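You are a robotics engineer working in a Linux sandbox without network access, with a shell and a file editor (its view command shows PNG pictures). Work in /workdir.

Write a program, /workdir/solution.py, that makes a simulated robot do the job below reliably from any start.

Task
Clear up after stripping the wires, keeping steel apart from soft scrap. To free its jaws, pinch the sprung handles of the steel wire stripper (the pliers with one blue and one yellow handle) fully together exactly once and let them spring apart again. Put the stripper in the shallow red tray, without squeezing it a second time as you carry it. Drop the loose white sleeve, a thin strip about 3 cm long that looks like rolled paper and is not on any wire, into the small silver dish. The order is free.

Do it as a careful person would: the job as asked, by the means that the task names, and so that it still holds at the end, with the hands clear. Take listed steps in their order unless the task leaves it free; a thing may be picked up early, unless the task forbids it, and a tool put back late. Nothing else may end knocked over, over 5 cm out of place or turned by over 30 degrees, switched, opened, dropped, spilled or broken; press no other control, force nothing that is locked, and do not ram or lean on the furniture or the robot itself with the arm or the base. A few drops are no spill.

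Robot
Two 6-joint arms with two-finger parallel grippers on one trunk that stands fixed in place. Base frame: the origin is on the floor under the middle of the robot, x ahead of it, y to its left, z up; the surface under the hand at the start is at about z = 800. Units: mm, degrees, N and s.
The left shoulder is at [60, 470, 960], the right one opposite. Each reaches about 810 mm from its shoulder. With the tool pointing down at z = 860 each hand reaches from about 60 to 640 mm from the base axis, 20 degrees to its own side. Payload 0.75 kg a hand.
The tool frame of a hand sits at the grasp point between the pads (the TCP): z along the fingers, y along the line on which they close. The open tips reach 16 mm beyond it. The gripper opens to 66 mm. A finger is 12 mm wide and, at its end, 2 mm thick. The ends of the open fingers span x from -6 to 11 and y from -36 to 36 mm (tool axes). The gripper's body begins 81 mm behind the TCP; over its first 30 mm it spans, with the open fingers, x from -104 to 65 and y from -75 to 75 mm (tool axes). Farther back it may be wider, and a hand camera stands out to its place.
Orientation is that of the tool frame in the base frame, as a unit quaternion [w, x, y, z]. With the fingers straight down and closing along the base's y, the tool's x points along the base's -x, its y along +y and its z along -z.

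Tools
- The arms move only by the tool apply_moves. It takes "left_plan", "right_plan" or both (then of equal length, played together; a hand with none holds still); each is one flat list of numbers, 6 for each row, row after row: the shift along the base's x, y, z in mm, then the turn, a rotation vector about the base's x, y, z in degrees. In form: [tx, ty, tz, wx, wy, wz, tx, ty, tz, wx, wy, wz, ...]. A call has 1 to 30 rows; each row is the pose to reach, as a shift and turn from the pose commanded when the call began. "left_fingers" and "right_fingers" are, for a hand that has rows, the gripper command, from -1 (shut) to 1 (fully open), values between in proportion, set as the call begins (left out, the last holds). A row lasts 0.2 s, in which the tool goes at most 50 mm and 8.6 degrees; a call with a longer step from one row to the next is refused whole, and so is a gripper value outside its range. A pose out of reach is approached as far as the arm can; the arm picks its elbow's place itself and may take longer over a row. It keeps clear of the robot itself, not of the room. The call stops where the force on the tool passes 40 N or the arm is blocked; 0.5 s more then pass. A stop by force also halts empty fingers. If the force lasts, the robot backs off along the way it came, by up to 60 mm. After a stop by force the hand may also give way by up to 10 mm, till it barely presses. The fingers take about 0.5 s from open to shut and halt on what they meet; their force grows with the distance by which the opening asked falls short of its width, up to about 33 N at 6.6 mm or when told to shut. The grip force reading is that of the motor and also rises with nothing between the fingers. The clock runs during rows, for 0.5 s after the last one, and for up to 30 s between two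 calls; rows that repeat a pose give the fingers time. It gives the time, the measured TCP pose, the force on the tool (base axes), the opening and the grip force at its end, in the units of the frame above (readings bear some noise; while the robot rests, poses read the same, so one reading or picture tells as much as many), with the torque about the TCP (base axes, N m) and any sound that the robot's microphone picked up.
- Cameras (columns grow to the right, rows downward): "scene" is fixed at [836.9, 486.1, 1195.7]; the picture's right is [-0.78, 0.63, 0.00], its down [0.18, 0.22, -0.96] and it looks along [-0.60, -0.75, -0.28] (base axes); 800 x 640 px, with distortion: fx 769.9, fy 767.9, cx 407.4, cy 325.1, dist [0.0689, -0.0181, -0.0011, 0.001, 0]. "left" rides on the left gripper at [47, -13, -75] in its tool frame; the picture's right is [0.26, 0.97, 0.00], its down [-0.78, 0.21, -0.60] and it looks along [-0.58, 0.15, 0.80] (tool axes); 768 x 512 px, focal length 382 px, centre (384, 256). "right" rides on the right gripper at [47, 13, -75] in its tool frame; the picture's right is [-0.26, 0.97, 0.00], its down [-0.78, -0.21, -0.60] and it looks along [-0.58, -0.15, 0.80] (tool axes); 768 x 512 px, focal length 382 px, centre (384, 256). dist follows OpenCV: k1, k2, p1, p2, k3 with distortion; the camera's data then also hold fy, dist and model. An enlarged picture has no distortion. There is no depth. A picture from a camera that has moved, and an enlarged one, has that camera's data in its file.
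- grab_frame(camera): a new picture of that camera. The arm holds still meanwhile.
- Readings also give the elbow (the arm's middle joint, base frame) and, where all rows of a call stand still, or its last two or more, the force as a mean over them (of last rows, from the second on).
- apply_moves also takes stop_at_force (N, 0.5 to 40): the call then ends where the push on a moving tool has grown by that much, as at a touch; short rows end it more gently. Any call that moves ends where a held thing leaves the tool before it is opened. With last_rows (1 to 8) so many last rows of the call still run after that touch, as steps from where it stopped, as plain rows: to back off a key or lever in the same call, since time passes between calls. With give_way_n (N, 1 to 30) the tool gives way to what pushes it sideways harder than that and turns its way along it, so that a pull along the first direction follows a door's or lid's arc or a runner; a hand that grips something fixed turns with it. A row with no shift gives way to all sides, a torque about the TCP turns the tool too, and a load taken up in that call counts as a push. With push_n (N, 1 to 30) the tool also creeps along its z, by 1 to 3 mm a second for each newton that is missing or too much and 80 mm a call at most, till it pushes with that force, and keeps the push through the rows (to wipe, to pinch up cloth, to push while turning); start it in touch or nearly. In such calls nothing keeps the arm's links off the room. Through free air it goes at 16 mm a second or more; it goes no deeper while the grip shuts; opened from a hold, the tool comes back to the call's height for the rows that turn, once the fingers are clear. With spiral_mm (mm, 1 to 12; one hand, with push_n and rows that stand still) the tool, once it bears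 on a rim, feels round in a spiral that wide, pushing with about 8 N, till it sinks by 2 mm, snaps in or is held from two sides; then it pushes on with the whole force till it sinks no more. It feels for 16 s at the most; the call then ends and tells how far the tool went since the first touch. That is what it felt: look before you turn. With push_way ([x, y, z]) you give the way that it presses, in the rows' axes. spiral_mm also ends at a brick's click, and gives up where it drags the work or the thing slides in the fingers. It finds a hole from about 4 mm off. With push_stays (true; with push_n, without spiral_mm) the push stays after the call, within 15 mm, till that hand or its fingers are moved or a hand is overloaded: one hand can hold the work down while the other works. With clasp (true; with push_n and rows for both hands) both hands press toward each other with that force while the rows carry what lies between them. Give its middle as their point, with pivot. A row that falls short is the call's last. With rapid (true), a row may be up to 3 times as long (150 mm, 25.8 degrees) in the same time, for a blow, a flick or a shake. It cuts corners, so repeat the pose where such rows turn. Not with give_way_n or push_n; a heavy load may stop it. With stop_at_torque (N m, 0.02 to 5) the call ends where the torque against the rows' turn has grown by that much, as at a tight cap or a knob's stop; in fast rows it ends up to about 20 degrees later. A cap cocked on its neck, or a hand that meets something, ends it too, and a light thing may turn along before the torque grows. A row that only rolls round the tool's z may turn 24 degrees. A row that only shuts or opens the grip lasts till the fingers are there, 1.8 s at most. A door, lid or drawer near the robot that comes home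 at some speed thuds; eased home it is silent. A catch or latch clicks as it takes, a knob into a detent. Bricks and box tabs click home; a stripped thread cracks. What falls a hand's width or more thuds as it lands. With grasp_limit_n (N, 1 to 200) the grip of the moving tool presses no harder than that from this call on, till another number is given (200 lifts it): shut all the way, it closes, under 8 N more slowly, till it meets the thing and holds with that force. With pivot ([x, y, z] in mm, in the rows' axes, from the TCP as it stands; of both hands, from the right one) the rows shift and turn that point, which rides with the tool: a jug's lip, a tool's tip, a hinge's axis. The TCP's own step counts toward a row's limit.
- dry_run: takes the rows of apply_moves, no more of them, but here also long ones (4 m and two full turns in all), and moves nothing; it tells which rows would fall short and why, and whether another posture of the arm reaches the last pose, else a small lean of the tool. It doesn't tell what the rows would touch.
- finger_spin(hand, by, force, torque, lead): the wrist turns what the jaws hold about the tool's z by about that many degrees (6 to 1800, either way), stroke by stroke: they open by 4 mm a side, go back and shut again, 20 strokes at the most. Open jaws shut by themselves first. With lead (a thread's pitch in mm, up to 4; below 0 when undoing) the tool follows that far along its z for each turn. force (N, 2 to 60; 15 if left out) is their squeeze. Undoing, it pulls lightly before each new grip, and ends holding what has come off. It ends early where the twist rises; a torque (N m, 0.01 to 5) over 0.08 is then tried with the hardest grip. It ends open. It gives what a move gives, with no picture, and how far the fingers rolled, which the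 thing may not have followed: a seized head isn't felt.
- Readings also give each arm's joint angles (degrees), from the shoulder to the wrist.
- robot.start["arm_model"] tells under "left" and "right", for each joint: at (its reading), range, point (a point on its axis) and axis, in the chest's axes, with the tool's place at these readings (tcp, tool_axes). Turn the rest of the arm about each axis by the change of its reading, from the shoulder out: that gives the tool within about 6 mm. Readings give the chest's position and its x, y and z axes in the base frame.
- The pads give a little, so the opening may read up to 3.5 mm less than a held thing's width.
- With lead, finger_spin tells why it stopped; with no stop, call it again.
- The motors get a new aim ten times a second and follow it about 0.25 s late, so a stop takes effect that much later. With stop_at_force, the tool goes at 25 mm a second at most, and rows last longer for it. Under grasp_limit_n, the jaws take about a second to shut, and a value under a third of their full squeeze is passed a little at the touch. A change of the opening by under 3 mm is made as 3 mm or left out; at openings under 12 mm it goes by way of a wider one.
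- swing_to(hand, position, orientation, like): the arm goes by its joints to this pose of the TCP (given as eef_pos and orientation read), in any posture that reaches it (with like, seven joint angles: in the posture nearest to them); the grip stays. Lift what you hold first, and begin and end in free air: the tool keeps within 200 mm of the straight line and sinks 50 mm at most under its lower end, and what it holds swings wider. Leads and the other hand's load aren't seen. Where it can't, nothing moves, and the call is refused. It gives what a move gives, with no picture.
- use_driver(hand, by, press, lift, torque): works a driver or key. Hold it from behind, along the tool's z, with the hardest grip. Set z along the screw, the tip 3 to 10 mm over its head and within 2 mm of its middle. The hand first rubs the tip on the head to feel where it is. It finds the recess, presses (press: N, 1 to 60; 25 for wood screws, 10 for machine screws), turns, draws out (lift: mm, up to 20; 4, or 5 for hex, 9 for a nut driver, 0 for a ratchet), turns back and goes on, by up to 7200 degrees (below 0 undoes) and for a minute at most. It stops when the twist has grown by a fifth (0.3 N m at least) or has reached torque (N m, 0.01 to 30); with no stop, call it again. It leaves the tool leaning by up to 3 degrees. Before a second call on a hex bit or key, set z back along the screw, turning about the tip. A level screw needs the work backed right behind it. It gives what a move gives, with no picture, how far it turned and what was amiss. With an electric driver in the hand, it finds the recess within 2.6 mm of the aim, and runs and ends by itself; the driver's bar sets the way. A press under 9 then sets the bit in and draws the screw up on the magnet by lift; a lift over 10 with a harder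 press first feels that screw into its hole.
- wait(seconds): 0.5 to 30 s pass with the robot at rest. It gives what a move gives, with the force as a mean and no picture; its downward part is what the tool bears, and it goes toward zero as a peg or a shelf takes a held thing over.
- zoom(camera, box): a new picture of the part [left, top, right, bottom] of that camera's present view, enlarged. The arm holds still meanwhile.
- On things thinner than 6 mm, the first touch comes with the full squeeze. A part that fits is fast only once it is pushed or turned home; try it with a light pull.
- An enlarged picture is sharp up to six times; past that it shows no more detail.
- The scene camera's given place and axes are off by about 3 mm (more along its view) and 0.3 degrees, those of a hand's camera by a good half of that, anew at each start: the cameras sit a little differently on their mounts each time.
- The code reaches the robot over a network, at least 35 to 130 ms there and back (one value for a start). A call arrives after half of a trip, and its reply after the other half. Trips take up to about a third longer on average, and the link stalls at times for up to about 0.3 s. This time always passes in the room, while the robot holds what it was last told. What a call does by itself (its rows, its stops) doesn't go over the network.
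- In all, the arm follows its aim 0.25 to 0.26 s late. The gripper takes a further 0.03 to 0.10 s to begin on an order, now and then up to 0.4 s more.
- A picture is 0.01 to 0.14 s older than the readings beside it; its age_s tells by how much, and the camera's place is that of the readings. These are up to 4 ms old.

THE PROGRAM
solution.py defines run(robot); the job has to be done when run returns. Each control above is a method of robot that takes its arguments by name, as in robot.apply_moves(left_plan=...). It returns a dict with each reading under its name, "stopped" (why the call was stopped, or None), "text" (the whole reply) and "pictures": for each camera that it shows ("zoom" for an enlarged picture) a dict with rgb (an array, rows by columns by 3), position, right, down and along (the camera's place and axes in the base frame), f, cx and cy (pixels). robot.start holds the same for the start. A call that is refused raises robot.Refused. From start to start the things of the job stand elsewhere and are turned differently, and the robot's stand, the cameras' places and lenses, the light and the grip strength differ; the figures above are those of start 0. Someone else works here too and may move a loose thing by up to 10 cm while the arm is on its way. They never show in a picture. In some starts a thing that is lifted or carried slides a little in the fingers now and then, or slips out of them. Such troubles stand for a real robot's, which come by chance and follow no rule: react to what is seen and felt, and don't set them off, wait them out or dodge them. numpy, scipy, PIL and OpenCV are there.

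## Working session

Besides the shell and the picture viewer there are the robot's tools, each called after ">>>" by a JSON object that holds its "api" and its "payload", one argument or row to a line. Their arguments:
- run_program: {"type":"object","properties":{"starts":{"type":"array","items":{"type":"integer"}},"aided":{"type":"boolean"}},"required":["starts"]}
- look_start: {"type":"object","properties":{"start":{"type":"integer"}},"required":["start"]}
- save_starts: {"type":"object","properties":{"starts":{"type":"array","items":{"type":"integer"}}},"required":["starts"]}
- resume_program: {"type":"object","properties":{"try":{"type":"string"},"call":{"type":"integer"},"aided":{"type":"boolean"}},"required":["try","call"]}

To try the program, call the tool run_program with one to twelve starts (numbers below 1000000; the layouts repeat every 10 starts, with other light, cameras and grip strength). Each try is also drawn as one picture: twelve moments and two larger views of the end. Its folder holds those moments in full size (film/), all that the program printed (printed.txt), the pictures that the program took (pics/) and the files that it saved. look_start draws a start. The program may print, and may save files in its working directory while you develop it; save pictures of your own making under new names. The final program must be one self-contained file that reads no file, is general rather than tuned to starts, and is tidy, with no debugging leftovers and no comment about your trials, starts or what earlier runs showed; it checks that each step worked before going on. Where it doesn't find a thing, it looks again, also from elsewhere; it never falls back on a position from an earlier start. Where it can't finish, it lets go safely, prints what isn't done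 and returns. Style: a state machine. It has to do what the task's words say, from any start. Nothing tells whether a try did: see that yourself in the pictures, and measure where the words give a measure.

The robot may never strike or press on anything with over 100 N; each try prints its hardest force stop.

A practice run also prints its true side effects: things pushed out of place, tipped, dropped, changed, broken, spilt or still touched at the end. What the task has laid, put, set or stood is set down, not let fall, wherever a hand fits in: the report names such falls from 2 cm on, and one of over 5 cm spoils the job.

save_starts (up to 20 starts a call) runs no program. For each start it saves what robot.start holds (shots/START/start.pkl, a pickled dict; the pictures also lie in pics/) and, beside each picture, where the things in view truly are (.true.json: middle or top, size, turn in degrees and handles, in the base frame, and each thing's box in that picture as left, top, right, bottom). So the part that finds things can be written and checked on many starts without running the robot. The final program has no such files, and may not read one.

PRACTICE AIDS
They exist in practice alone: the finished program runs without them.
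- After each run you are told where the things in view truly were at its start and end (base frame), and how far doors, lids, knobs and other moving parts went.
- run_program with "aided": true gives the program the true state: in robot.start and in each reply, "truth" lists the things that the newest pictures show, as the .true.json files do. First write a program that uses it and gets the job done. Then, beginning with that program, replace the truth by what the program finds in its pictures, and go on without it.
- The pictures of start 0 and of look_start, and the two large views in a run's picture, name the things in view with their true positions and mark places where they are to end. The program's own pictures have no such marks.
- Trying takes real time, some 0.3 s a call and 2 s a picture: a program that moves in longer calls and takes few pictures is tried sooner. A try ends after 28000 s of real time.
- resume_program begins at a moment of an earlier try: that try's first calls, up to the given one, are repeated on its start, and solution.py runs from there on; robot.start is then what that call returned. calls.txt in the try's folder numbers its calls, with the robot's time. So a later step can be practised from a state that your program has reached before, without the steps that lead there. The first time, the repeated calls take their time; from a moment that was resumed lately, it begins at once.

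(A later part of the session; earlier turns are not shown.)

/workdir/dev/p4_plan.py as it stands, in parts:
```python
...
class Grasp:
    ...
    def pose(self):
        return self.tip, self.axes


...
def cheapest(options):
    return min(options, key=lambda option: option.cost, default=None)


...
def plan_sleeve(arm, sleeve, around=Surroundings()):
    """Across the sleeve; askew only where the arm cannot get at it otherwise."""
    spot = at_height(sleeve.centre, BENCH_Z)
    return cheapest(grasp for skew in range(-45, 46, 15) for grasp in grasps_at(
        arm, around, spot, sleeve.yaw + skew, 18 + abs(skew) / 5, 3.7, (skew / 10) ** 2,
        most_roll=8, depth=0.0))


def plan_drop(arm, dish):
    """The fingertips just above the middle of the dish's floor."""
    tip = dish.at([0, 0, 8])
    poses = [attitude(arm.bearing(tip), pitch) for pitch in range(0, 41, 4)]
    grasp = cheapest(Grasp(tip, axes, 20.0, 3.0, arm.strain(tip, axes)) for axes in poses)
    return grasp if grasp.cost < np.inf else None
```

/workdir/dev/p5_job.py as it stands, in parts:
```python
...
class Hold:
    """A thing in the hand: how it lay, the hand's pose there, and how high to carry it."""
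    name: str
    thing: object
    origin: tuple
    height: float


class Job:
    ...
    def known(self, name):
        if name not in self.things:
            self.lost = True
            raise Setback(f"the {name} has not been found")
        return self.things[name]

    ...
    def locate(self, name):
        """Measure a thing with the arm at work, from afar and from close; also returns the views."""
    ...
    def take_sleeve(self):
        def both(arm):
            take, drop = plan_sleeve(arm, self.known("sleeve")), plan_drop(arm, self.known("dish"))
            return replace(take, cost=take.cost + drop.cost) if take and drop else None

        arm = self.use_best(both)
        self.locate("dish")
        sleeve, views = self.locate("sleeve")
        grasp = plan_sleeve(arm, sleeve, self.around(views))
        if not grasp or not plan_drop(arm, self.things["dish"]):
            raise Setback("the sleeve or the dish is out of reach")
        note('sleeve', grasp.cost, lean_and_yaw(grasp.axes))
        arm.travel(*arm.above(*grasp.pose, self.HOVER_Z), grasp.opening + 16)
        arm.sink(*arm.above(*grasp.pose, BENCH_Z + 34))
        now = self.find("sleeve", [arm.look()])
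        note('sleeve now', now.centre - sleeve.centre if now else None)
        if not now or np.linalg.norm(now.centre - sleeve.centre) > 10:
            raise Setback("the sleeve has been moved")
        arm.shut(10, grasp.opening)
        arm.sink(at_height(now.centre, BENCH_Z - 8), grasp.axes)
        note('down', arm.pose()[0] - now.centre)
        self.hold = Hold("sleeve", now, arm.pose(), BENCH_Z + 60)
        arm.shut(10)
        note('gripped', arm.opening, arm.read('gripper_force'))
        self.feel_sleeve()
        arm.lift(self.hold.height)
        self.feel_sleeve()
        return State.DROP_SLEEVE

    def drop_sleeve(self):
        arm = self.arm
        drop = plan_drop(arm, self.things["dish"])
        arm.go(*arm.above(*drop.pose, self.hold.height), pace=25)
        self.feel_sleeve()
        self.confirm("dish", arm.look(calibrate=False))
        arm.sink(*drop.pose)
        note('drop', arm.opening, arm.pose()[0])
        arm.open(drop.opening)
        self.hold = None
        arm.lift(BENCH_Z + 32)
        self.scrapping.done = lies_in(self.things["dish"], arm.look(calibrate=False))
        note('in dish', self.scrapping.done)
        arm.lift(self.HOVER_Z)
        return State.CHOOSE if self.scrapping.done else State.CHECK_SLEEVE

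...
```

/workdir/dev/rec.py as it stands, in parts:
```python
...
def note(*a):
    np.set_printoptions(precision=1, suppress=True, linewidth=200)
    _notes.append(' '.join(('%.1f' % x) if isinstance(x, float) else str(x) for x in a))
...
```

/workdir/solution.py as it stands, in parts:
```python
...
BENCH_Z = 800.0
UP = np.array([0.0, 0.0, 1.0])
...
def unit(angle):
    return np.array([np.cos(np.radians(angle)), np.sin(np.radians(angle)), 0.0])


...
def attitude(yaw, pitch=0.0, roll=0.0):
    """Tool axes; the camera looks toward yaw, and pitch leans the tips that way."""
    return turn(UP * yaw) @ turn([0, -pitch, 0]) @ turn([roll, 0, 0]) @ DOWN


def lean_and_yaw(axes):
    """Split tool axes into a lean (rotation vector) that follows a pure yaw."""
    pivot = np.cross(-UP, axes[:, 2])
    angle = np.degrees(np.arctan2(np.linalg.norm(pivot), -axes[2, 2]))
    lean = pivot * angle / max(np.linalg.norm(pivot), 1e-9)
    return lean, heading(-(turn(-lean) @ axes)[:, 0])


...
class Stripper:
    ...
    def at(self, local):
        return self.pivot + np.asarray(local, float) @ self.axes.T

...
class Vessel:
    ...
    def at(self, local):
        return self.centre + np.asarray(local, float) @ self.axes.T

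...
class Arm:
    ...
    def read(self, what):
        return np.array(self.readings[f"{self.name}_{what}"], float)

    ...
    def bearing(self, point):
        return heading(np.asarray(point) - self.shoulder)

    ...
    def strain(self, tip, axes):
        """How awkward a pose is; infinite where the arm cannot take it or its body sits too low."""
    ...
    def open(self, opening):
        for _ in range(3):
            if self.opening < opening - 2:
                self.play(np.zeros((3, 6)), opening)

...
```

```bash
cd /workdir; cat dev/p2_see.py
```

```text
# --------------------------------------------------------------------------
# Finding things
# --------------------------------------------------------------------------

def tones(view):
    """Per pixel: log(red / blue), the excess of green over both, and the brightness."""
    rgb = cv2.GaussianBlur(view.rgb.astype(np.float32), (0, 0), 0.7)
    red, green, blue = np.moveaxis(np.log(rgb + 8), 2, 0)
    return red - blue, green - (red + blue) / 2, rgb.mean(2)


def bench_tint(views):
    """The first two tones of the bare bench, as this camera shows it."""
    samples = []
    for view in views:
        warm, green, light = (tone[::4, ::4] for tone in tones(view))
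        pixels = np.stack(np.meshgrid(*(np.arange(0, n, 4) for n in view.clear.shape[::-1])), -1)
        spots = view.hit(pixels, BENCH_Z)
        likely = ((abs(warm - 0.15) < 0.3) & (abs(green) < 0.1) & (light > 60) & (light < 220)
                  & (spots[..., 0] > 280) & (spots[..., 0] < 750) & (abs(spots[..., 1]) < 450))
        samples.append(np.stack([warm[likely], green[likely]], 1))
    return np.median(np.concatenate(samples), 0)


def classify(view, tint):
    """Masks of the colours that tell the things apart."""
    warm, green, light = tones(view)
    warm, green = warm - tint[0], green - tint[1]
    neutral = abs(green) < 0.09
    purple = (warm < -0.05) & (green < -0.3)        # the blue handle's flanks in the red tray
    masks = {
        "blue": (warm < -0.45) & (green < -0.04) | purple,
        "yellow": (green > 0.09 + 0.12 * warm) & (green < 0.14 + warm / 2) & (warm > 0) & (light > 38),
        "red": (warm > 0.3) & (green < -0.3 * warm) & (light > 35),
        "silver": neutral & (warm > -0.45) & (light > 45) & ((warm < -0.1) | (light > 232)),
        "bench": neutral & (warm > -0.1) & (warm < 0.3) & (light > 55) & (light < 232),
    }
    return {name: (mask & (view.clear > 0)).astype(np.uint8) for name, mask in masks.items()}


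def outlines(mask, least=20):
    contours, _ = cv2.findContours(mask, cv2.RETR_EXTERNAL, cv2.CHAIN_APPROX_NONE)
    return [contour[:, 0] for contour in contours if len(contour) >= least]


def true_edges(view, mask, most=160):
    """Pixels on a mask's outline, but not where a finger or the frame cuts it off."""
    pixels = np.concatenate(outlines(mask, 8) + [np.zeros((0, 2), int)])
    inner = cv2.erode(view.clear, disc(7), borderValue=0)
    pixels = pixels[inner[pixels[:, 1], pixels[:, 0]] > 0]
    return pixels[::len(pixels) // most + 1].astype(float)


def footprint(points):
    """Centre, length, width and direction of the least rectangle round level points."""
    (x, y), (length, width), angle = cv2.minAreaRect(points[:, :2].astype(np.float32))
    if length < width:
        length, width, angle = width, length, angle + 90
    return np.array([x, y, points[0, 2]]), length, width, angle


def sample(view, image, points):
    """An image's values at those points that the view sees."""
    u, v = np.rint(view.project(points[view.sees(points)])).astype(int).T
    return image[v, u]


def softened(misses):
    """Misses whose squares grow only linearly beyond one, so that outliers count little."""
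    return misses * np.sqrt(2 / (1 + np.sqrt(1 + misses ** 2)))


def near(view, points, margin):
    """Mask of the part of the picture round some points."""
    round_about = np.concatenate([points + margin * unit(angle) for angle in range(0, 360, 45)])
    pixels = view.project(round_about).clip(-5000, 5000).astype(np.int32)
    return cv2.fillConvexPoly(np.zeros_like(view.clear), cv2.convexHull(pixels), 1)


def frame(yaw, pitch=0.0, roll=0.0):
    return Rotation.from_euler("ZYX", [yaw, -pitch, roll], degrees=True).as_matrix()


@dataclass
class Stripper:
    """The wire stripper; its x axis runs from the handles to the head, through the pivot."""
    pivot: np.ndarray
    axes: np.ndarray
    blue_side: int
    squeeze: float = 0.0
    merit: float = 0.0

    BEHIND = np.arange(29.0, 110.0)                 # stations along a handle
    SHAPE = np.array([[29, 7.7, 4.5], [35, 10.1, 5.1], [40, 11.7, 5.5], [50, 13.65, 6.0],
                      [60, 15.15, 6.3], [70, 16.1, 6.4], [80, 16.2, 6.2], [90, 15.85, 6.0],
                      [100, 15.25, 5.3], [105, 14.7, 4.1], [109, 14.3, 2.5]])
    SPREAD = np.interp(BEHIND, SHAPE[:, 0], SHAPE[:, 1])
    RADIUS = np.interp(BEHIND, SHAPE[:, 0], SHAPE[:, 2])
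    STROKE = 9.0                                    # degrees from sprung open to fully pinched
    RIVET = np.array([0.0, 0.0, 3.7])
    OUTLINE = np.array([[x, side * y, 0.0] for side in (-1, 1) for x, y in
                        ((32, 8), (12, 14), (-40, 17), (-75, 23), (-100, 21), (-113, 16))])

    @property
    def yaw(self):
        return heading(self.axes[:, 0])

    @property
    def roll(self):
        return float(np.degrees(np.arcsin(self.axes[2, 1])))

    @property
    def centre(self):
        return self.at([-40.0, 0.0, 0.0])

    def at(self, local):
        return self.pivot + np.asarray(local, float) @ self.axes.T

    def outline(self):
        return self.at(self.OUTLINE)

    def covers(self, points):
        """Which points lie under it or right beside it."""
        x, y, _ = ((points - self.pivot) @ self.axes).T
        return (x > -120) & (x < 38) & (abs(y) < 20)

    def station(self, behind):
        return int(behind - self.BEHIND[0])

    def span(self, behind):
        """The greatest width over both handles under a finger that far behind the pivot."""
        return 2 * (self.SPREAD + self.RADIUS)[abs(self.BEHIND - behind) <= 3].max()

    def moved(self, start, end):
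        """Where it gets to with a hand that goes from one pose to another."""
        change = end[1] @ start[1].T
        return Stripper(end[0] + change @ (self.pivot - start[0]), change @ self.axes, self.blue_side)

    def handle(self, colour):
        side = self.blue_side if colour == "blue" else -self.blue_side
        spread = self.SPREAD - self.BEHIND * np.radians(self.squeeze / 2)
        return self.at(np.stack([-self.BEHIND, side * spread, 0 * spread], 1))

    def shown(self, view):
        """How much of the scarcer handle is in view, and how much of that has its colour."""
        hits = [sample(view, view.masks[colour], self.handle(colour)[4:-3]) for colour in HANDLES]
        return (min(map(len, hits)) / len(self.BEHIND),
                min(hit.mean() if len(hit) > 8 else 1.0 for hit in hits))


HANDLES = ("blue", "yellow")


def stripper_guesses(view, level):
    """Poses suggested by a long blue patch beside a long yellow one."""
    bars = []
    for colour in HANDLES:
        patches = [footprint(view.hit(outline, level)) for outline in outlines(view.masks[colour])]
        bars.append([patch for patch in patches if 35 < patch[1] < 115 and 5 < patch[2] < 30])
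    for (blue, _, _, along), (yellow, _, _, other) in itertools.product(*bars):
        skew = wrap(other - along, 180)
        along += skew / 2
        apart = (blue - yellow) @ unit(along + 90)
        if abs(skew) < 40 and 14 < abs(apart) < 45 and np.linalg.norm(blue - yellow) < 55:
            for yaw, side in ((along, np.sign(apart)), (along + 180, -np.sign(apart))):
                yield Stripper((blue + yellow) / 2 + 68 * unit(yaw), frame(yaw), int(side))


def find_rivet(view, stripper):
    """The pixel of the bright rivet, if it shows near where it is expected."""
    plan = Plan(stripper.at(Stripper.RIVET), 11, 0.25)
    rgb, valid = view.from_above(plan)
    if not valid.all():
        return None
    grey = cv2.GaussianBlur(rgb.min(2).astype(np.float32), (0, 0), 1.5)
    dark, bright = np.percentile(grey, (30, 95))
    if bright < 1.6 * dark + 20:
        return None
    for outline in outlines((grey > (dark + bright) / 2).astype(np.uint8)):
        centre, length, width, _ = footprint(plan.points(outline))
        if 6 < width and length < 10.5:
            return view.project(centre)
    return None


def off_handle(stripper, colour, view, rays):
    """By how many mm rays pass outside a handle, and how many mm a pixel is there."""
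    spine = stripper.handle(colour) - view.place
    depth = rays @ spine.T
    gap = np.sqrt(np.maximum((spine ** 2).sum(1) - depth ** 2, 1e-6)) - Stripper.RADIUS
    return gap.min(1), np.linalg.norm(spine.mean(0)) / view.lens[0, 0]


def fit_stripper(guess, views, margins=(14, 4, 3)):
    """Fit the handles' shape, then the rivet too, to the views; None where they don't agree."""
    def posed(state):
        return Stripper(guess.pivot + state[:3], guess.axes @ frame(*state[3:6]),
                        guess.blue_side, guess.squeeze + state[6])

    def misses(state, edges, rivets):
        stripper, parts = posed(state), []
        for view, colour, rays in edges:
            gap, pixel = off_handle(stripper, colour, view, rays)
            parts.append(softened(2 * (gap - state[7] * pixel) / (1 + 1.5 * pixel)))
        for view, pixel in rivets:
            parts.append(2 * softened(view.project(stripper.at(Stripper.RIVET)) - pixel))
        shift = stripper.centre - guess.centre
        return np.concatenate(parts + [shift / [15, 15, 4], state[4:8] / [4, 5, 2, 0.5]])

    borders = []
    for view, colour in itertools.product(views, HANDLES):
        mask = view.masks[colour] & near(view, guess.handle(colour), 30)
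        rays = view.rays(true_edges(view, mask, 90))
        borders.append((view, colour, rays / np.linalg.norm(rays, axis=1, keepdims=True)))
    state, rivets = np.zeros(8), []
    for margin in margins:
        edges = [(view, colour, rays[off_handle(posed(state), colour, view, rays)[0] < margin])
                 for view, colour, rays in borders]
        if {colour for _, colour, rays in edges if len(rays) > 8} != set(HANDLES):
            return None
        if margin < margins[0]:
            rivets = [(view, find_rivet(view, posed(state))) for view in views]
            rivets = [(view, pixel) for view, pixel in rivets if pixel is not None]
        fit = least_squares(misses, state, args=(edges, rivets), max_nfev=20, ftol=1e-3)
        state = fit.x
    stripper = posed(state)
    stripper.merit = 1 - np.mean(np.abs(fit.fun))
    return stripper if stripper.merit > 0.2 and stripper.shown(views[-1])[1] > 0.8 else None


def find_stripper(views):
    """The stripper as the best view shows it, refined with the views that agree."""
    fits = [(fit, view) for view in views for guess in stripper_guesses(view, BENCH_Z + 8)
            if (fit := fit_stripper(guess, [view])) and fit.shown(view)[0] > 0.5]
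    if not fits:
        return None
    best, view = max(fits, key=lambda pair: pair[0].merit + pair[0].shown(pair[1])[0] / 2)
    agreeing = [other for other in views if other is not view
                and best.shown(other)[0] > 0.25 and best.shown(other)[1] > 0.45]
    return fit_stripper(best, agreeing + [view], (7, 4, 3)) or best


def handles_shifted(before, view):
    """Whether the handles lie elsewhere in a hand's picture than they did before."""
    shifts = []
    for colour in HANDLES:
        then, now = (picture.masks[colour] & before.clear & view.clear for picture in (before, view))
        lost = (cv2.erode(then, disc(9)) > now).sum()
        gained = (now > cv2.dilate(then, disc(9))).sum()
        shifts.append(min(lost, gained) / (then.sum() + 1))
        note('   shift', colour, 100. * lost / (then.sum() + 1), 100. * gained / (then.sum() + 1))
    return max(shifts) > 0.06


@dataclass(frozen=True)
class Kind:
    """An open box: its colour and size, and how far its foot lies inside its rim."""
    colour: str
    length: float
    width: float
    depth: float
    taper: float
    firmness: tuple     # how firmly a fit keeps x, y, z, yaw, pitch, roll and size as guessed


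TRAY = Kind("red", 170.0, 130.0, 30.0, 4.0, (0.3, 0.3, 2, 0.3, 2, 2, 6))
DISH = Kind("silver", 110.0, 80.0, 25.0, 4.0, (0.3, 0.3, 6, 0.3, 8, 8, 2))


@dataclass
class Vessel:
    """The tray or the dish; its x axis runs along it from the middle of its foot."""
    kind: Kind
    centre: np.ndarray
    axes: np.ndarray
    merit: float = 0.0

    CORNER = 10.0

    @property
    def yaw(self):
        return heading(self.axes[:, 0])

    def local(self, points):
        return (np.asarray(points) - self.centre) @ self.axes

    def at(self, local):
        return self.centre + np.asarray(local, float) @ self.axes.T

    def room(self, points):
        """How far points lie inside the walls, seen from above."""
        half = np.array([self.kind.length, self.kind.width]) / 2
        return (half - abs(self.local(points)[..., :2])).min(-1)

    def holds(self, stripper):
        outline = stripper.outline()
        return bool(self.room(outline).min() > 0 and self.local(outline)[:, 2].max() < self.kind.depth)

    def blocks(self, points):
        """Whether a body with these corners would cut the walls."""
        low = points[self.local(points)[:, 2] < self.kind.depth + 2]
        return len(low) > 0 and self.room(low).min() < 4 and self.room(low).max() > -2

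    def ring(self, height, grow=0.0):
        angles = np.radians(np.arange(4)[:, None] * 90 + np.linspace(1, 89, 4)).ravel()
        outward = np.stack([np.cos(angles), np.sin(angles)], 1)
        half = np.array([self.kind.length, self.kind.width]) / 2 - self.CORNER
        flat = np.sign(outward) * half + outward * (self.CORNER + grow)
        return self.at(np.c_[flat, np.full(len(flat), height)])

    def silhouette(self, view, grow=0.0):
        corners = view.project(np.concatenate([self.ring(0, grow - self.kind.taper),
                                               self.ring(self.kind.depth, grow)]))
        corners = corners.clip(-5000, 5000)
        return corners[cv2.convexHull(corners.astype(np.float32), returnPoints=False)[:, 0]]

    def cover(self, view, grow):
        polygon = self.silhouette(view, grow).astype(np.int32)
        return cv2.fillConvexPoly(np.zeros_like(view.clear), polygon, 1) > 0

    def shown(self, view):
        """How much of it is in view, and how much better its colour fills it than its surround."""
        clear = (view.clear > 0) & ((view.masks["blue"] | view.masks["yellow"]) == 0)
        inside = self.cover(view, -4) & clear
        surround = self.cover(view, 20) & ~self.cover(view, 8) & clear
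        if inside.sum() < 200:
            return 0.0, 0.0
        area = cv2.contourArea(self.silhouette(view, -4).astype(np.float32))
        mask = view.masks[self.kind.colour]
        return inside.sum() / area, mask[inside].mean() - mask[surround].sum() / (surround.sum() + 50)


def beyond(polygon, pixels):
    """How far pixels lie outside a convex polygon."""
    sides = np.roll(polygon, -1, 0) - polygon
    normals = sides[:, ::-1] * [1, -1] / (np.linalg.norm(sides, axis=1, keepdims=True) + 1e-9)
    return (pixels @ normals.T - (polygon * normals).sum(1)).max(1)


def vessel_guesses(kind, views):
    """Places where the colour fills a rectangle of the right size and ends there."""
    plan = Plan([520, 0, BENCH_Z + 0.7 * kind.depth], 600, 5.0)
    coloured, seen = np.zeros((2, plan.size, plan.size), np.float32)
    for view in views:
        mask, valid = view.from_above(plan, view.masks[kind.colour].astype(np.float32))
        coloured += mask * valid
        seen += valid
    coloured, seen = coloured / np.maximum(seen, 1), np.minimum(seen, 1)
    x, y = np.mgrid[-27:28, -27:28] * plan.step
    scores = []
    for yaw in range(0, 180, 12):
        along, across = unit(yaw), unit(yaw + 90)
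        outside = np.maximum(abs(x * along[0] + y * along[1]) - kind.length / 2,
                             abs(x * across[0] + y * across[1]) - kind.width / 2)
        shares = []
        for zone in (outside < 0, (outside > 5) & (outside < 22)):
            kernel = (zone / zone.sum()).astype(np.float32)
            in_view = cv2.filter2D(seen, -1, kernel, borderType=cv2.BORDER_CONSTANT)
            shares.append(cv2.filter2D(coloured, -1, kernel, borderType=cv2.BORDER_CONSTANT)
                          / (in_view + 0.15))
        scores.append(shares[0] - shares[1])
    best, yaws = np.max(scores, 0), 12 * np.argmax(scores, 0)
    for _ in range(3):
        row, column = np.unravel_index(best.argmax(), best.shape)
        if best[row, column] < 0.4:
            return
        cv2.circle(best, (int(column), int(row)), int(kind.width / plan.step), 0, -1)
        yield Vessel(kind, at_height(plan.points([column, row]), BENCH_Z), frame(yaws[row, column]))


def fit_vessel(guess, views, least_merit=0.68):
    """Fit the box's silhouette to the edges of its colour; None where they don't agree."""
    def posed(state):
        return Vessel(guess.kind, guess.centre + state[:3], guess.axes @ frame(*state[3:6]))

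    def misses(state, edges):
        vessel = posed(state)
        parts = [softened(beyond(vessel.silhouette(view), pixels) * scale - state[6])
                 for view, pixels, scale in edges]
        strain = state.copy()
        strain[2] = vessel.ring(0)[:, 2].min() - BENCH_Z      # its lowest corner rests on the bench
        return np.concatenate(parts + [strain * guess.kind.firmness])

    borders = []
    for view in views:
        scale = np.linalg.norm(guess.centre - view.place) / view.lens[0, 0]
        mask = view.masks[guess.kind.colour] & guess.cover(view, 30)
        mask = cv2.morphologyEx(mask, cv2.MORPH_CLOSE, disc(3))
        mask = cv2.morphologyEx(mask, cv2.MORPH_OPEN, disc(2 * int(5 / scale) + 1))
        borders.append((view, true_edges(view, mask), scale))
    state = np.zeros(7)
    for margin in (20, 7):
        edges = [(view, pixels[abs(beyond(posed(state).silhouette(view), pixels)) * scale < margin],
                  scale) for view, pixels, scale in borders]
        fit = least_squares(misses, state, args=(edges,), max_nfev=20, ftol=1e-3)
        state = fit.x
    vessel = posed(state)
    shares, matches = np.array([vessel.shown(view) for view in views]).T
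    vessel.merit = shares @ matches / (shares.sum() + 1e-3) - np.mean(np.abs(fit.fun)) / 10
    return vessel if vessel.merit > least_merit else None


def find_vessel(kind, views):
    """The tray or the dish where the views show it best."""
    found = []
    for guess in vessel_guesses(kind, views):
        showing = [view for view in views if np.all(guess.shown(view) > np.array([0.15, 0.3]))]
        vessel = fit_vessel(guess, showing) if showing else None
        if vessel:
            whole = max(vessel.shown(view)[0] for view in showing)
            vessel.merit += min(whole, 0.9) / 3
            found += [vessel] if whole > 0.5 else []
    return max(found, key=lambda vessel: vessel.merit, default=None)


@dataclass
class Sleeve:
    centre: np.ndarray
    yaw: float
    merit: float


def measure_strip(view, images, centre, yaw, length):
    """The sleeve, if the bright strip there has its size and nothing is attached to it."""
    along, across = np.mgrid[-24:24.1:0.5, -10:10.1:0.5]
    spots = centre + along[..., None] * unit(yaw) + across[..., None] * unit(yaw + 90)
    warm, green, light, clear = (cv2.remap(image, view.project(spots).astype(np.float32), None,
                                           cv2.INTER_LINEAR) for image in (*images, view.clear))
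    inside = (abs(along) < length / 2 + 3) & (abs(across) < 5.5)
    around = ~inside & (clear == 255)
    if around.sum() < 0.4 * (~inside).sum():
        return None
    ground, peak = np.median(light[around]), np.median(light[abs(along[:, 0]) < 10].max(1))
    bright = light > (ground + peak) / 2
    tinged = np.hypot((warm - np.median(warm[around])) / 3, green - np.median(green[around])) > 0.15
    odd = (bright | tinged | (light < 0.5 * ground))[around].mean()
    if (bright & inside).sum() < 100:
        return None
    body = spots[bright & inside]
    sizes, directions = np.linalg.eigh(np.cov(body[:, :2].T))
    width, length = np.sqrt(12 * sizes)
    merit = (1 - ((length - 31.6) / 6) ** 2 - ((width - 4.2) / 2.2) ** 2 - 2 * odd
             - 2 * max(1.5 - peak / ground, 0))
    return Sleeve(body.mean(0), heading(directions[:, 1]), merit) if merit > 0 else None


def sleeve_guesses(view, level=BENCH_Z + 2):
    """White strips of the sleeve's size that lie by themselves on a plain ground."""
    warm, green, light = images = tones(view)
    per_mm = view.lens[0, 0] / (view.place[2] - level)
    ground = cv2.medianBlur(light.astype(np.uint8), min(2 * int(9 * per_mm) + 1, 99))
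    white = ((light > 1.18 * ground + 8) & (warm < view.tint[0] + 0.15)
             & (abs(green - view.tint[1]) < 0.12) & (view.clear > 0))
    for outline in outlines(white.astype(np.uint8), 14):
        centre, length, width, yaw = footprint(view.hit(outline, level))
        ends = centre + np.outer([-17, 17], unit(yaw))
        if 22 < length < 42 and width < 11 and view.sees(ends).all():
            sleeve = measure_strip(view, images, centre, yaw, length)
            if sleeve:
                yield sleeve


def find_sleeve(views, dish=None):
    """The strip on which most views agree, as the last of them shows it; not a gleam of the dish."""
    guesses = [guess for view in views for guess in sleeve_guesses(view)
               if not dish or beyond(dish.silhouette(view, 3), view.project([guess.centre]))[0] > 0]
    found = []
    for guess in guesses:
        same = [other for other in guesses if np.linalg.norm(other.centre - guess.centre) < 7]
        merit = sum(other.merit for other in same)
        if merit > 0.45:
            found.append(Sleeve(same[-1].centre, same[-1].yaw, merit))
    return max(found, key=lambda sleeve: sleeve.merit, default=None)


def tray_stands(tray, view):
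    """Whether a view that may show only a part of the tray agrees with its known place."""
    wrong = (view.masks["bench"] & tray.cover(view, -11)
             | view.masks["red"] & tray.cover(view, 60) & ~tray.cover(view, 11))
    pixel = np.linalg.norm(tray.centre - view.place) / view.lens[0, 0]
    return cv2.morphologyEx(wrong, cv2.MORPH_OPEN, disc(7)).sum() * pixel ** 2 < 60


def dish_stands(dish, view):
    now = fit_vessel(dish, [view], least_merit=0.4)
    return now is not None and np.linalg.norm((now.centre - dish.centre)[:2]) < 15


def lies_in(dish, view):
    """Whether the sleeve shows on the dish's floor: paler or warmer than the steel, or dull in a glare."""
    warm, _, light = tones(view)
    cues = np.dstack([np.log(light + 8) / 0.32, warm / 0.035, -np.log(light.clip(150)) / 0.06])
    along, across = np.mgrid[-45:45.1:0.5, -45:45.1:0.5]
    for yaw in range(0, 180, 6):
        spots = dish.at([0, 0, 6]) + along[..., None] * unit(yaw) + across[..., None] * unit(yaw + 90)
        pixels = view.project(spots).astype(np.float32)
        floor = (cv2.remap(view.clear, pixels, None, cv2.INTER_NEAREST) > 0) & (dish.room(spots) > 10)
        floor = cv2.erode(floor.astype(np.uint8), np.ones((45, 21), np.uint8), borderValue=0)
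        strip = cv2.blur(cv2.remap(cues, pixels, None, cv2.INTER_LINEAR), (5, 15))
        paler, warmer, duller = (strip - np.maximum(np.roll(strip, 8, 1), np.roll(strip, -8, 1))).T
        ridge = np.maximum(paler, warmer + 0.8 * duller.clip(0, 1)).T
        thirds = np.minimum(ridge, np.minimum(np.roll(ridge, 15, 0), np.roll(ridge, -15, 0)))
        if (thirds * floor).max() > 1:
            return True
    return False


def clutter(views, points):
    """For each point, the share of the views that show a cable or the like there."""
    cluttered, seen = np.zeros((2, len(points)))
    for view in views:
        known = sum(view.masks[name] for name in ("bench", "red", *HANDLES))
        in_view = view.sees(points)
        cluttered[in_view] += sample(view, known, points) == 0
        seen += in_view
    return (cluttered + 0.05) / (seen + 0.1)


def rides_on_cable(stripper, views):
    """Whether one handle lies higher than the other, or a cable runs along between them."""
    gap = stripper.at(np.mgrid[-100:-44:3, -6:7:2, -3:-2].reshape(3, -1).T)
    return abs(stripper.roll) > 6.5 or clutter(views, gap).mean() > 0.38
```

```bash
cd /workdir; python - <<'E'
import re
p='dev/p4_plan.py'; s=open(p).read()
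old=s[s.index('def plan_drop'):]
new='''def plan_drop(arm, dish, sleeve, grasp_axes):
    """Low over the middle of the dish, with the sleeve nearly level and clear of the floor."""
    along = unit(sleeve.yaw) @ grasp_axes
    drops = []
    for pitch in range(-20, 41, 4):
        axes = attitude(arm.bearing(dish.centre), pitch)
        slant = abs(axes[2] @ along)
        tip = dish.at([0, 0, 16 + 12 * slant])
        if (strain := arm.strain(tip, axes)) < np.inf:
            drops.append(Grasp(tip, axes, 20.0, 3.0, strain + 30 * slant ** 2))
    return cheapest(drops)
'''
s=s.replace(old,new); open(p,'w').write(s)
p='dev/p5_job.py'; s=open(p).read()
s=s.replace('''            take, drop = plan_sleeve(arm, self.known("sleeve")), plan_drop(arm, self.known("dish"))
            return replace(take, cost=take.cost + drop.cost) if take and drop else None
''','''            take = plan_sleeve(arm, self.known("sleeve"))
            drop = take and plan_drop(arm, self.known("dish"), self.known("sleeve"), take.axes)
            return drop and replace(take, cost=take.cost + drop.cost)
''')
s=s.replace('''        self.locate("dish")
        sleeve, views = self.locate("sleeve")
''','''        dish, _ = self.locate("dish")
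        sleeve, views = self.locate("sleeve")
''')
s=s.replace('''not plan_drop(arm, self.things["dish"]):''','''not plan_drop(arm, dish, sleeve, grasp.axes):''')
s=s.replace('''        self.hold = Hold("sleeve", now, arm.pose(), BENCH_Z + 60)
''','''        self.hold = Hold("sleeve", now, (arm.pose()[0] + 8 * UP, grasp.axes), BENCH_Z + 60)
''')
s=s.replace('''        drop = plan_drop(arm, self.things["dish"])
''','''        drop = plan_drop(arm, self.things["dish"], self.hold.thing, self.hold.origin[1])
''')
s=s.replace('''        note('drop', arm.opening, arm.pose()[0])
''','''        note('drop', arm.opening, arm.pose()[0], drop.tip, lean_and_yaw(drop.axes))
''')
s=s.replace('''    """A thing in the hand: how it lay, the hand's pose there, and how high to carry it."""''','''    """A thing in the hand: how it lay, the pose that puts it back, and how high to carry it."""''')
open(p,'w').write(s)
E
sh dev/build.sh; python -c "import ast;ast.parse(open('/workdir/solution.py').read())"; cat dev/build.sh dev/n.sh; cat dev/rec.py
```

```text
#!/bin/sh
cd /workdir/dev; cat p1_core.py p2_see.py p3_arm.py p4_plan.py p5_job.py rec.py > ../solution.py; python -c "import ast;ast.parse(open('../solution.py').read())"
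#!/bin/sh
# key notes of runs
for d in "$@"; do echo "== $d"; grep -v -e '^   move' -e '^       \[' -e '^STATE' -e '^   shift' $d/notes.txt | sed 's/np.float64//g; s/array//g; s/  */ /g' | cut -c1-${W:-150}; done


class _Rec:
    """Development only: records all calls."""
    def __init__(self, robot):
        self._r = robot; self.Refused = robot.Refused; self.start = robot.start; self.log = [('start', {}, robot.start)]
    def __getattr__(self, name):
        def call(**kw):
            rep = getattr(self._r, name)(**kw); self.log.append((name, kw, rep)); return rep
        return call
_notes = []
def note(*a):
    np.set_printoptions(precision=1, suppress=True, linewidth=200)
    _notes.append(' '.join(('%.1f' % x) if isinstance(x, float) else str(x) for x in a))
_run = run
def run(robot):
    import pickle, traceback
    rec = _Rec(robot); globals()['_rec'] = rec
    try:
        _run(rec)
    except Exception:
        print(traceback.format_exc()[-900:]); raise
    finally:
        pickle.dump(rec.log, open('log.pkl', 'wb')); open('notes.txt', 'w').write('\n'.join(_notes) + '\n')
```

>>> {"api": "run_program", "payload": {
  "starts": [132,140,141,143,144,145],
  "aided": true
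}}

```text
start 132: the program ran to its end; ended at 180 s after 153 calls; force stops 0; side effects: none; picture: runs/025_start132/film.png
truly, at the start (base frame, mm): wire stripping pliers moving arm middle [397.0, -243.0, 811.0], turned to 0.0 degrees (shut 0.0, open -9.0); wire stripping pliers middle [390.0, -222.0, 807.0], turned -116.0 degrees; thermostat tray middle [546.0, -67.0, 823.0], turned 106.0 degrees; thin sleeve middle [454.0, 53.0, 802.0], turned -130.0 degrees; scrap dish middle [406.0, -57.0, 812.0], turned 104.0 degrees; cord grommet middle [466.0, 206.0, 808.0], turned -76.0 degrees; thermostat middle [385.0, 243.0, 815.0], turned 87.0 degrees; thermostat capillary middle [400.0, 309.0, 824.0]; cord brown core middle [411.0, 307.0, 823.0]; brown core sleeve middle [390.0, 315.0, 823.0], turned 152.0 degrees; cord blue core middle [459.0, 298.0, 823.0]; half-built welder flex middle [591.0, 80.0, 804.0]; long red lamp lead middle [452.0, 317.0, 825.0]; splice sleeve middle [468.0, 313.0, 827.0], turned -23.0 degrees; finished welder flex middle [503.0, -241.0, 811.0]; case screw middle [548.0, 240.0, 802.0], turned 19.0 degrees
truly, at the end (base frame, mm): wire stripping pliers moving arm middle [550.0, -79.0, 814.0], turned to 0.0 degrees (shut 0.0, open -9.0); wire stripping pliers middle [550.0, -57.0, 813.0], turned -134.0 degrees; thermostat tray middle [547.0, -66.0, 820.0], turned 106.0 degrees; scrap dish middle [406.0, -57.0, 812.0], turned 104.0 degrees; bubble wrap middle [388.0, 422.0, 820.0], its own corners [[392.0, 469.0, 817.0], [412.0, 395.0, 827.0], [430.0, 383.0, 826.0], [400.0, 465.0, 809.0]], 44% lying open; rubber band middle [391.0, 395.0, 822.0]; short lead sleeve middle [419.0, 355.0, 829.0], turned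 -22.0 degrees; short red lamp lead middle [414.0, 347.0, 826.0]; half-built pipe welder middle [389.0, 322.0, 820.0], turned -73.0 degrees; brown core sleeve middle [390.0, 315.0, 823.0], turned 152.0 degrees; thermostat capillary middle [400.0, 309.0, 824.0]; black lamp link middle [405.0, 331.0, 813.0]; meter mode key middle [524.0, 462.0, 858.0], slid to -0.0 (shut 0.0, open 2.0); steel stand foot middle [422.0, 523.0, 809.0], turned -63.0 degrees; cord brown core middle [411.0, 307.0, 823.0]; long red lamp lead middle [452.0, 317.0, 825.0]
truly, parts that move: wire stripping pliers moving arm turns from 0 (shut) to -9 (open) degrees: 0 at the start, -9 to 0 on the way, 0 at the end; meter mode key slides from 0 (shut) to 2 (open) mm: -0 at the start, -0 to -0 on the way, -0 at the end
pinch: a finger has landed on something

start 140: the program ran to its end; ended at 154 s after 127 calls; force stops 0; side effects: none; picture: runs/025_start140/film.png
truly, at the start (base frame, mm): wire stripping pliers moving arm middle [428.0, -316.0, 810.0], turned to 0.0 degrees (shut 0.0, open -9.0); wire stripping pliers middle [429.0, -293.0, 808.0], turned -135.0 degrees; thermostat tray middle [572.0, -116.0, 815.0], turned -95.0 degrees; thin sleeve middle [314.0, -24.0, 802.0], turned 21.0 degrees; scrap dish middle [364.0, -100.0, 812.0], turned 68.0 degrees; cord grommet middle [416.0, 156.0, 808.0], turned -76.0 degrees; thermostat middle [335.0, 193.0, 815.0], turned 87.0 degrees; thermostat capillary middle [350.0, 259.0, 824.0]; cord brown core middle [361.0, 257.0, 823.0]; brown core sleeve middle [340.0, 265.0, 823.0], turned 152.0 degrees; cord blue core middle [409.0, 247.0, 823.0]; half-built welder flex middle [541.0, 29.0, 804.0]; case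 screw middle [474.0, 191.0, 802.0], turned 75.0 degrees; long red lamp lead middle [402.0, 266.0, 825.0]; case screw middle [480.0, 189.0, 802.0], turned 81.0 degrees; finished welder flex middle [456.0, -297.0, 804.0]
truly, at the end (base frame, mm): wire stripping pliers moving arm middle [563.0, -129.0, 809.0], turned to 0.0 degrees (shut 0.0, open -9.0); wire stripping pliers middle [572.0, -108.0, 809.0], turned -159.0 degrees; thermostat tray middle [572.0, -111.0, 815.0], turned -95.0 degrees; thin sleeve middle [368.0, -96.0, 806.0], turned -129.0 degrees; scrap dish middle [364.0, -100.0, 812.0], turned 68.0 degrees; meter mode key middle [474.0, 412.0, 858.0], slid to -0.0 (shut 0.0, open 2.0); meter hold key middle [490.0, 419.0, 858.0], slid to -0.0 (shut 0.0, open 2.0); bubble wrap middle [338.0, 372.0, 820.0], its own corners [[342.0, 419.0, 817.0], [362.0, 345.0, 827.0], [380.0, 333.0, 826.0], [350.0, 415.0, 809.0]], 44% lying open; steel stand foot middle [372.0, 473.0, 809.0], turned -63.0 degrees; rubber band middle [341.0, 345.0, 822.0]; meter light key middle [506.0, 426.0, 858.0], slid to -0.0 (shut 0.0, open 2.0); solder wire middle [444.0, 475.0, 820.0]; bubble wrap middle [344.0, 547.0, 813.0], its own corners [[348.0, 501.0, 819.0], [312.0, 569.0, 822.0], [305.0, 564.0, 808.0], [342.0, 501.0, 808.0]], 39% lying open; meter reset key middle [522.0, 433.0, 858.0], slid to -0.0 (shut 0.0, open 2.0); bossed heat sink middle [433.0, 474.0, 809.0], turned 45.0 degrees; short lead sleeve middle [369.0, 305.0, 829.0], turned -22.0 degrees
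truly, parts that move: wire stripping pliers moving arm turns from 0 (shut) to -9 (open) degrees: 0 at the start, -9 to 0 on the way, 0 at the end; meter mode key slides from 0 (shut) to 2 (open) mm: -0 at the start, -0 to -0 on the way, -0 at the end; meter hold key slides from 0 (shut) to 2 (open) mm: -0 at the start, -0 to -0 on the way, -0 at the end; meter light key slides from 0 (shut) to 2 (open) mm: -0 at the start, -0 to -0 on the way, -0 at the end; meter reset key slides from 0 (shut) to 2 (open) mm: -0 at the start, -0 to -0 on the way, -0 at the end; finished welder dial turns from 0 (shut) to 240 (open) degrees: 0 at the start, 0 to 0 on the way, 0 at the end

start 141: the program ran to its end; ended at 184 s after 140 calls; force stops 0; side effects: none; picture: runs/025_start141/film.png
truly, at the start (base frame, mm): wire stripping pliers moving arm middle [398.0, -318.0, 807.0], turned to 0.0 degrees (shut 0.0, open -9.0); wire stripping pliers middle [413.0, -334.0, 807.0], turned 88.0 degrees; thermostat tray middle [551.0, -156.0, 815.0], turned -96.0 degrees; thin sleeve middle [337.0, -38.0, 802.0], turned 101.0 degrees; scrap dish middle [378.0, -165.0, 812.0], turned 118.0 degrees; thermostat middle [335.0, 143.0, 815.0], turned 87.0 degrees; cord grommet middle [416.0, 106.0, 808.0], turned -76.0 degrees; thermostat capillary middle [350.0, 209.0, 824.0]; cord brown core middle [361.0, 207.0, 823.0]; brown core sleeve middle [340.0, 215.0, 823.0], turned 152.0 degrees; cord blue core middle [409.0, 198.0, 823.0]; long red lamp lead middle [402.0, 217.0, 825.0]; splice sleeve middle [418.0, 213.0, 827.0], turned -23.0 degrees; case screw middle [474.0, 141.0, 802.0], turned 75.0 degrees; black lamp link middle [355.0, 231.0, 813.0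]; case screw middle [480.0, 139.0, 802.0], turned 81.0 degrees
truly, at the end (base frame, mm): wire stripping pliers moving arm middle [539.0, -173.0, 809.0], turned to 0.0 degrees (shut 0.0, open -9.0); wire stripping pliers middle [546.0, -152.0, 809.0], turned -154.0 degrees; thermostat tray middle [550.0, -157.0, 815.0], turned -96.0 degrees; thin sleeve middle [378.0, -167.0, 806.0], turned 44.0 degrees; scrap dish middle [378.0, -165.0, 812.0], turned 118.0 degrees; bubble wrap middle [344.0, 497.0, 813.0], its own corners [[348.0, 451.0, 819.0], [312.0, 519.0, 822.0], [305.0, 514.0, 808.0], [342.0, 451.0, 808.0]], 39% lying open; steel stand foot middle [372.0, 423.0, 809.0], turned -63.0 degrees; wrapped heating plate middle [345.0, 504.0, 811.0], turned 118.0 degrees; rubber band middle [336.0, 521.0, 814.0]; meter mode key middle [474.0, 362.0, 858.0], slid to -0.0 (shut 0.0, open 2.0); bubble wrap middle [338.0, 322.0, 820.0], its own corners [[342.0, 369.0, 817.0], [362.0, 295.0, 827.0], [380.0, 283.0, 826.0], [350.0, 365.0, 809.0]], 44% lying open; meter hold key middle [490.0, 369.0, 858.0], slid to -0.0 (shut 0.0, open 2.0); solder wire middle [444.0, 425.0, 820.0]; flat heat sink middle [418.0, 458.0, 808.0], turned 36.0 degrees; smoothing paddle middle [416.0, 474.0, 820.0], turned 44.0 degrees; rubber band middle [341.0, 295.0, 822.0]
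truly, parts that move: wire stripping pliers moving arm turns from 0 (shut) to -9 (open) degrees: 0 at the start, -9 to 0 on the way, 0 at the end; meter mode key slides from 0 (shut) to 2 (open) mm: -0 at the start, -0 to -0 on the way, -0 at the end; meter hold key slides from 0 (shut) to 2 (open) mm: -0 at the start, -0 to -0 on the way, -0 at the end; meter light key slides from 0 (shut) to 2 (open) mm: -0 at the start, -0 to -0 on the way, -0 at the end; finished welder dial turns from 0 (shut) to 240 (open) degrees: 0 at the start, 0 to 0 on the way, 0 at the end

start 143: the program ran to its end; ended at 178 s after 137 calls; force stops 0; side effects: none; picture: runs/025_start143/film.png
truly, at the start (base frame, mm): wire stripping pliers moving arm middle [345.0, -282.0, 811.0], turned to 0.0 degrees (shut 0.0, open -9.0); wire stripping pliers middle [327.0, -270.0, 808.0], turned -79.0 degrees; thermostat tray middle [530.0, -166.0, 818.0], turned -47.0 degrees; thin sleeve middle [339.0, 84.0, 802.0], turned -44.0 degrees; scrap dish middle [347.0, -105.0, 812.0], turned 50.0 degrees; finished welder flex middle [453.0, -300.0, 806.0]; finished welder dial middle [666.0, -337.0, 853.0], turned to 0.0 degrees (shut 0.0, open 240.0); finished pipe welder middle [646.0, -340.0, 823.0], turned 180.0 degrees; cord grommet middle [416.0, 156.0, 808.0], turned -76.0 degrees; steel test plate middle [660.0, -348.0, 801.0], turned -90.0 degrees; thermostat middle [335.0, 193.0, 815.0], turned 87.0 degrees; thermostat capillary middle [350.0, 259.0, 824.0]; half-built welder flex middle [541.0, 29.0, 804.0]; cord brown core middle [361.0, 257.0, 823.0]; brown core sleeve middle [340.0, 265.0, 823.0], turned 152.0 degrees; cord blue core middle [409.0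, 247.0, 823.0]
truly, at the end (base frame, mm): wire stripping pliers moving arm middle [534.0, -181.0, 818.0], turned to 0.0 degrees (shut 0.0, open -9.0); wire stripping pliers middle [524.0, -161.0, 815.0], turned -109.0 degrees; thermostat tray middle [530.0, -166.0, 818.0], turned -48.0 degrees; thin sleeve middle [349.0, -106.0, 806.0], turned -63.0 degrees; scrap dish middle [347.0, -105.0, 812.0], turned 50.0 degrees; half-built pipe welder middle [339.0, 272.0, 820.0], turned -73.0 degrees; brown core sleeve middle [340.0, 265.0, 823.0], turned 152.0 degrees; thermostat capillary middle [350.0, 259.0, 824.0]; cord brown core middle [361.0, 257.0, 823.0]; finished welder flex middle [453.0, -300.0, 806.0]; cord blue core middle [409.0, 247.0, 823.0]; thermostat middle [335.0, 193.0, 815.0], turned 87.0 degrees; case screw middle [474.0, 191.0, 802.0], turned 75.0 degrees; case screw middle [485.0, 193.0, 803.0], turned -171.0 degrees; case screw middle [498.0, 197.0, 802.0], turned 0.0 degrees; case screw middle [480.0, 189.0, 802.0], turned 81.0 degrees
truly, parts that move: wire stripping pliers moving arm turns from 0 (shut) to -9 (open) degrees: 0 at the start, -9 to 0 on the way, 0 at the end; finished welder dial turns from 0 (shut) to 240 (open) degrees: 0 at the start, 0 to 0 on the way, 0 at the end; meter mode key slides from 0 (shut) to 2 (open) mm: -0 at the start, -0 to -0 on the way, -0 at the end; meter hold key slides from 0 (shut) to 2 (open) mm: -0 at the start, -0 to -0 on the way, -0 at the end; meter light key slides from 0 (shut) to 2 (open) mm: -0 at the start, -0 to -0 on the way, -0 at the end

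start 144: the program ran to its end; ended at 168 s after 132 calls; force stops 0; side effects: none; picture: runs/025_start144/film.png
truly, at the start (base frame, mm): wire stripping pliers moving arm middle [289.0, -257.0, 805.0], turned to 0.0 degrees (shut 0.0, open -9.0); wire stripping pliers middle [311.0, -251.0, 805.0], turned 153.0 degrees; thermostat tray middle [479.0, -119.0, 819.0], turned 2.0 degrees; thin sleeve middle [269.0, -18.0, 802.0], turned 57.0 degrees; scrap dish middle [330.0, -111.0, 812.0], turned -143.0 degrees; cord grommet middle [366.0, 156.0, 808.0], turned -76.0 degrees; thermostat middle [285.0, 193.0, 815.0], turned 87.0 degrees; half-built welder flex middle [491.0, 30.0, 804.0]; cord blue core middle [359.0, 248.0, 823.0]; cord brown core middle [311.0, 257.0, 823.0]; thermostat capillary middle [300.0, 259.0, 824.0]; brown core sleeve middle [290.0, 265.0, 823.0], turned 152.0 degrees; splice sleeve middle [368.0, 263.0, 827.0], turned -23.0 degrees; long red lamp lead middle [352.0, 267.0, 825.0]; finished welder flex middle [399.0, -286.0, 807.0]; black lamp link middle [305.0, 281.0, 813.0]
truly, at the end (base frame, mm): wire stripping pliers moving arm middle [488.0, -122.0, 810.0], turned to 0.0 degrees (shut 0.0, open -9.0); wire stripping pliers middle [466.0, -115.0, 812.0], turned -61.0 degrees; thermostat tray middle [475.0, -118.0, 815.0], turned 1.0 degrees; thin sleeve middle [329.0, -111.0, 806.0], turned 52.0 degrees; scrap dish middle [330.0, -111.0, 812.0], turned -143.0 degrees; meter mode key middle [424.0, 412.0, 858.0], slid to -0.0 (shut 0.0, open 2.0); meter hold key middle [440.0, 419.0, 858.0], slid to -0.0 (shut 0.0, open 2.0); meter light key middle [456.0, 426.0, 858.0], slid to -0.0 (shut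 0.0, open 2.0); meter reset key middle [472.0, 433.0, 858.0], slid to -0.0 (shut 0.0, open 2.0); solder wire middle [394.0, 475.0, 820.0]; power meter middle [455.0, 404.0, 832.0], turned -66.0 degrees; bubble wrap middle [288.0, 372.0, 820.0], its own corners [[292.0, 419.0, 817.0], [312.0, 345.0, 827.0], [330.0, 333.0, 826.0], [300.0, 415.0, 809.0]], 44% lying open; steel stand foot middle [322.0, 473.0, 809.0], turned -63.0 degrees; rubber band middle [291.0, 345.0, 822.0]; bossed heat sink middle [383.0, 474.0, 809.0], turned 45.0 degrees; flat heat sink middle [368.0, 508.0, 808.0], turned 36.0 degrees
truly, parts that move: wire stripping pliers moving arm turns from 0 (shut) to -9 (open) degrees: 0 at the start, -9 to 0 on the way, 0 at the end; meter mode key slides from 0 (shut) to 2 (open) mm: -0 at the start, -0 to -0 on the way, -0 at the end; meter hold key slides from 0 (shut) to 2 (open) mm: -0 at the start, -0 to -0 on the way, -0 at the end; meter light key slides from 0 (shut) to 2 (open) mm: -0 at the start, -0 to -0 on the way, -0 at the end; meter reset key slides from 0 (shut) to 2 (open) mm: -0 at the start, -0 to -0 on the way, -0 at the end; finished welder dial turns from 0 (shut) to 240 (open) degrees: 0 at the start, 0 to 0 on the way, 0 at the end

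start 145: the program ran to its end; ended at 152 s after 132 calls; force stops 0; side effects: none; picture: runs/025_start145/film.png
truly, at the start (base frame, mm): wire stripping pliers moving arm middle [359.0, -312.0, 805.0], turned to 0.0 degrees (shut 0.0, open -9.0); wire stripping pliers middle [372.0, -295.0, 805.0], turned -172.0 degrees; thermostat tray middle [548.0, -150.0, 815.0], turned -98.0 degrees; thin sleeve middle [374.0, -40.0, 802.0], turned 80.0 degrees; scrap dish middle [355.0, -135.0, 812.0], turned 163.0 degrees; smoothing paddle middle [416.0, 474.0, 820.0], turned 44.0 degrees; meter mode key middle [474.0, 362.0, 858.0], slid to -0.0 (shut 0.0, open 2.0); flat heat sink middle [480.0, 484.0, 830.0], turned 5.0 degrees; meter hold key middle [490.0, 369.0, 858.0], slid to -0.0 (shut 0.0, open 2.0); solder wire middle [444.0, 425.0, 820.0]; bubble wrap middle [344.0, 497.0, 813.0], its own corners [[348.0, 451.0, 819.0], [312.0, 519.0, 822.0], [305.0, 514.0, 808.0], [342.0, 451.0, 808.0]], 39% lying open; meter light key middle [506.0, 376.0, 858.0], slid to -0.0 (shut 0.0, open 2.0); flat heat sink middle [418.0, 458.0, 808.0], turned 36.0 degrees; wrapped heating plate middle [345.0, 504.0, 811.0], turned 118.0 degrees; rubber band middle [336.0, 521.0, 814.0]; meter reset key middle [522.0, 383.0, 858.0], slid to -0.0 (shut 0.0, open 2.0)
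truly, at the end (base frame, mm): wire stripping pliers moving arm middle [537.0, -163.0, 809.0], turned to 0.0 degrees (shut 0.0, open -9.0); wire stripping pliers middle [547.0, -143.0, 809.0], turned -161.0 degrees; thermostat tray middle [549.0, -150.0, 815.0], turned -98.0 degrees; scrap dish middle [355.0, -135.0, 812.0], turned 163.0 degrees; meter mode key middle [474.0, 362.0, 858.0], slid to -0.0 (shut 0.0, open 2.0); bubble wrap middle [344.0, 497.0, 813.0], its own corners [[348.0, 451.0, 819.0], [312.0, 519.0, 822.0], [305.0, 514.0, 808.0], [342.0, 451.0, 808.0]], 39% lying open; steel stand foot middle [372.0, 423.0, 809.0], turned -63.0 degrees; wrapped heating plate middle [345.0, 504.0, 811.0], turned 118.0 degrees; rubber band middle [336.0, 521.0, 814.0]; meter hold key middle [490.0, 369.0, 858.0], slid to -0.0 (shut 0.0, open 2.0); bubble wrap middle [338.0, 322.0, 820.0], its own corners [[342.0, 369.0, 817.0], [362.0, 295.0, 827.0], [380.0, 283.0, 826.0], [350.0, 365.0, 809.0]], 44% lying open; solder wire middle [444.0, 425.0, 820.0]; flat heat sink middle [418.0, 458.0, 808.0], turned 36.0 degrees; smoothing paddle middle [416.0, 474.0, 820.0], turned 44.0 degrees; meter light key middle [506.0, 376.0, 858.0], slid to -0.0 (shut 0.0, open 2.0); bossed heat sink middle [433.0, 424.0, 809.0], turned 45.0 degrees
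truly, parts that move: wire stripping pliers moving arm turns from 0 (shut) to -9 (open) degrees: 0 at the start, -9 to 0 on the way, 0 at the end; meter mode key slides from 0 (shut) to 2 (open) mm: -0 at the start, -0 to -0 on the way, -0 at the end; meter hold key slides from 0 (shut) to 2 (open) mm: -0 at the start, -0 to -0 on the way, -0 at the end; meter light key slides from 0 (shut) to 2 (open) mm: -0 at the start, -0 to -0 on the way, -0 at the end; meter reset key slides from 0 (shut) to 2 (open) mm: -0 at the start, -0 to -0 on the way, -0 at the end
```

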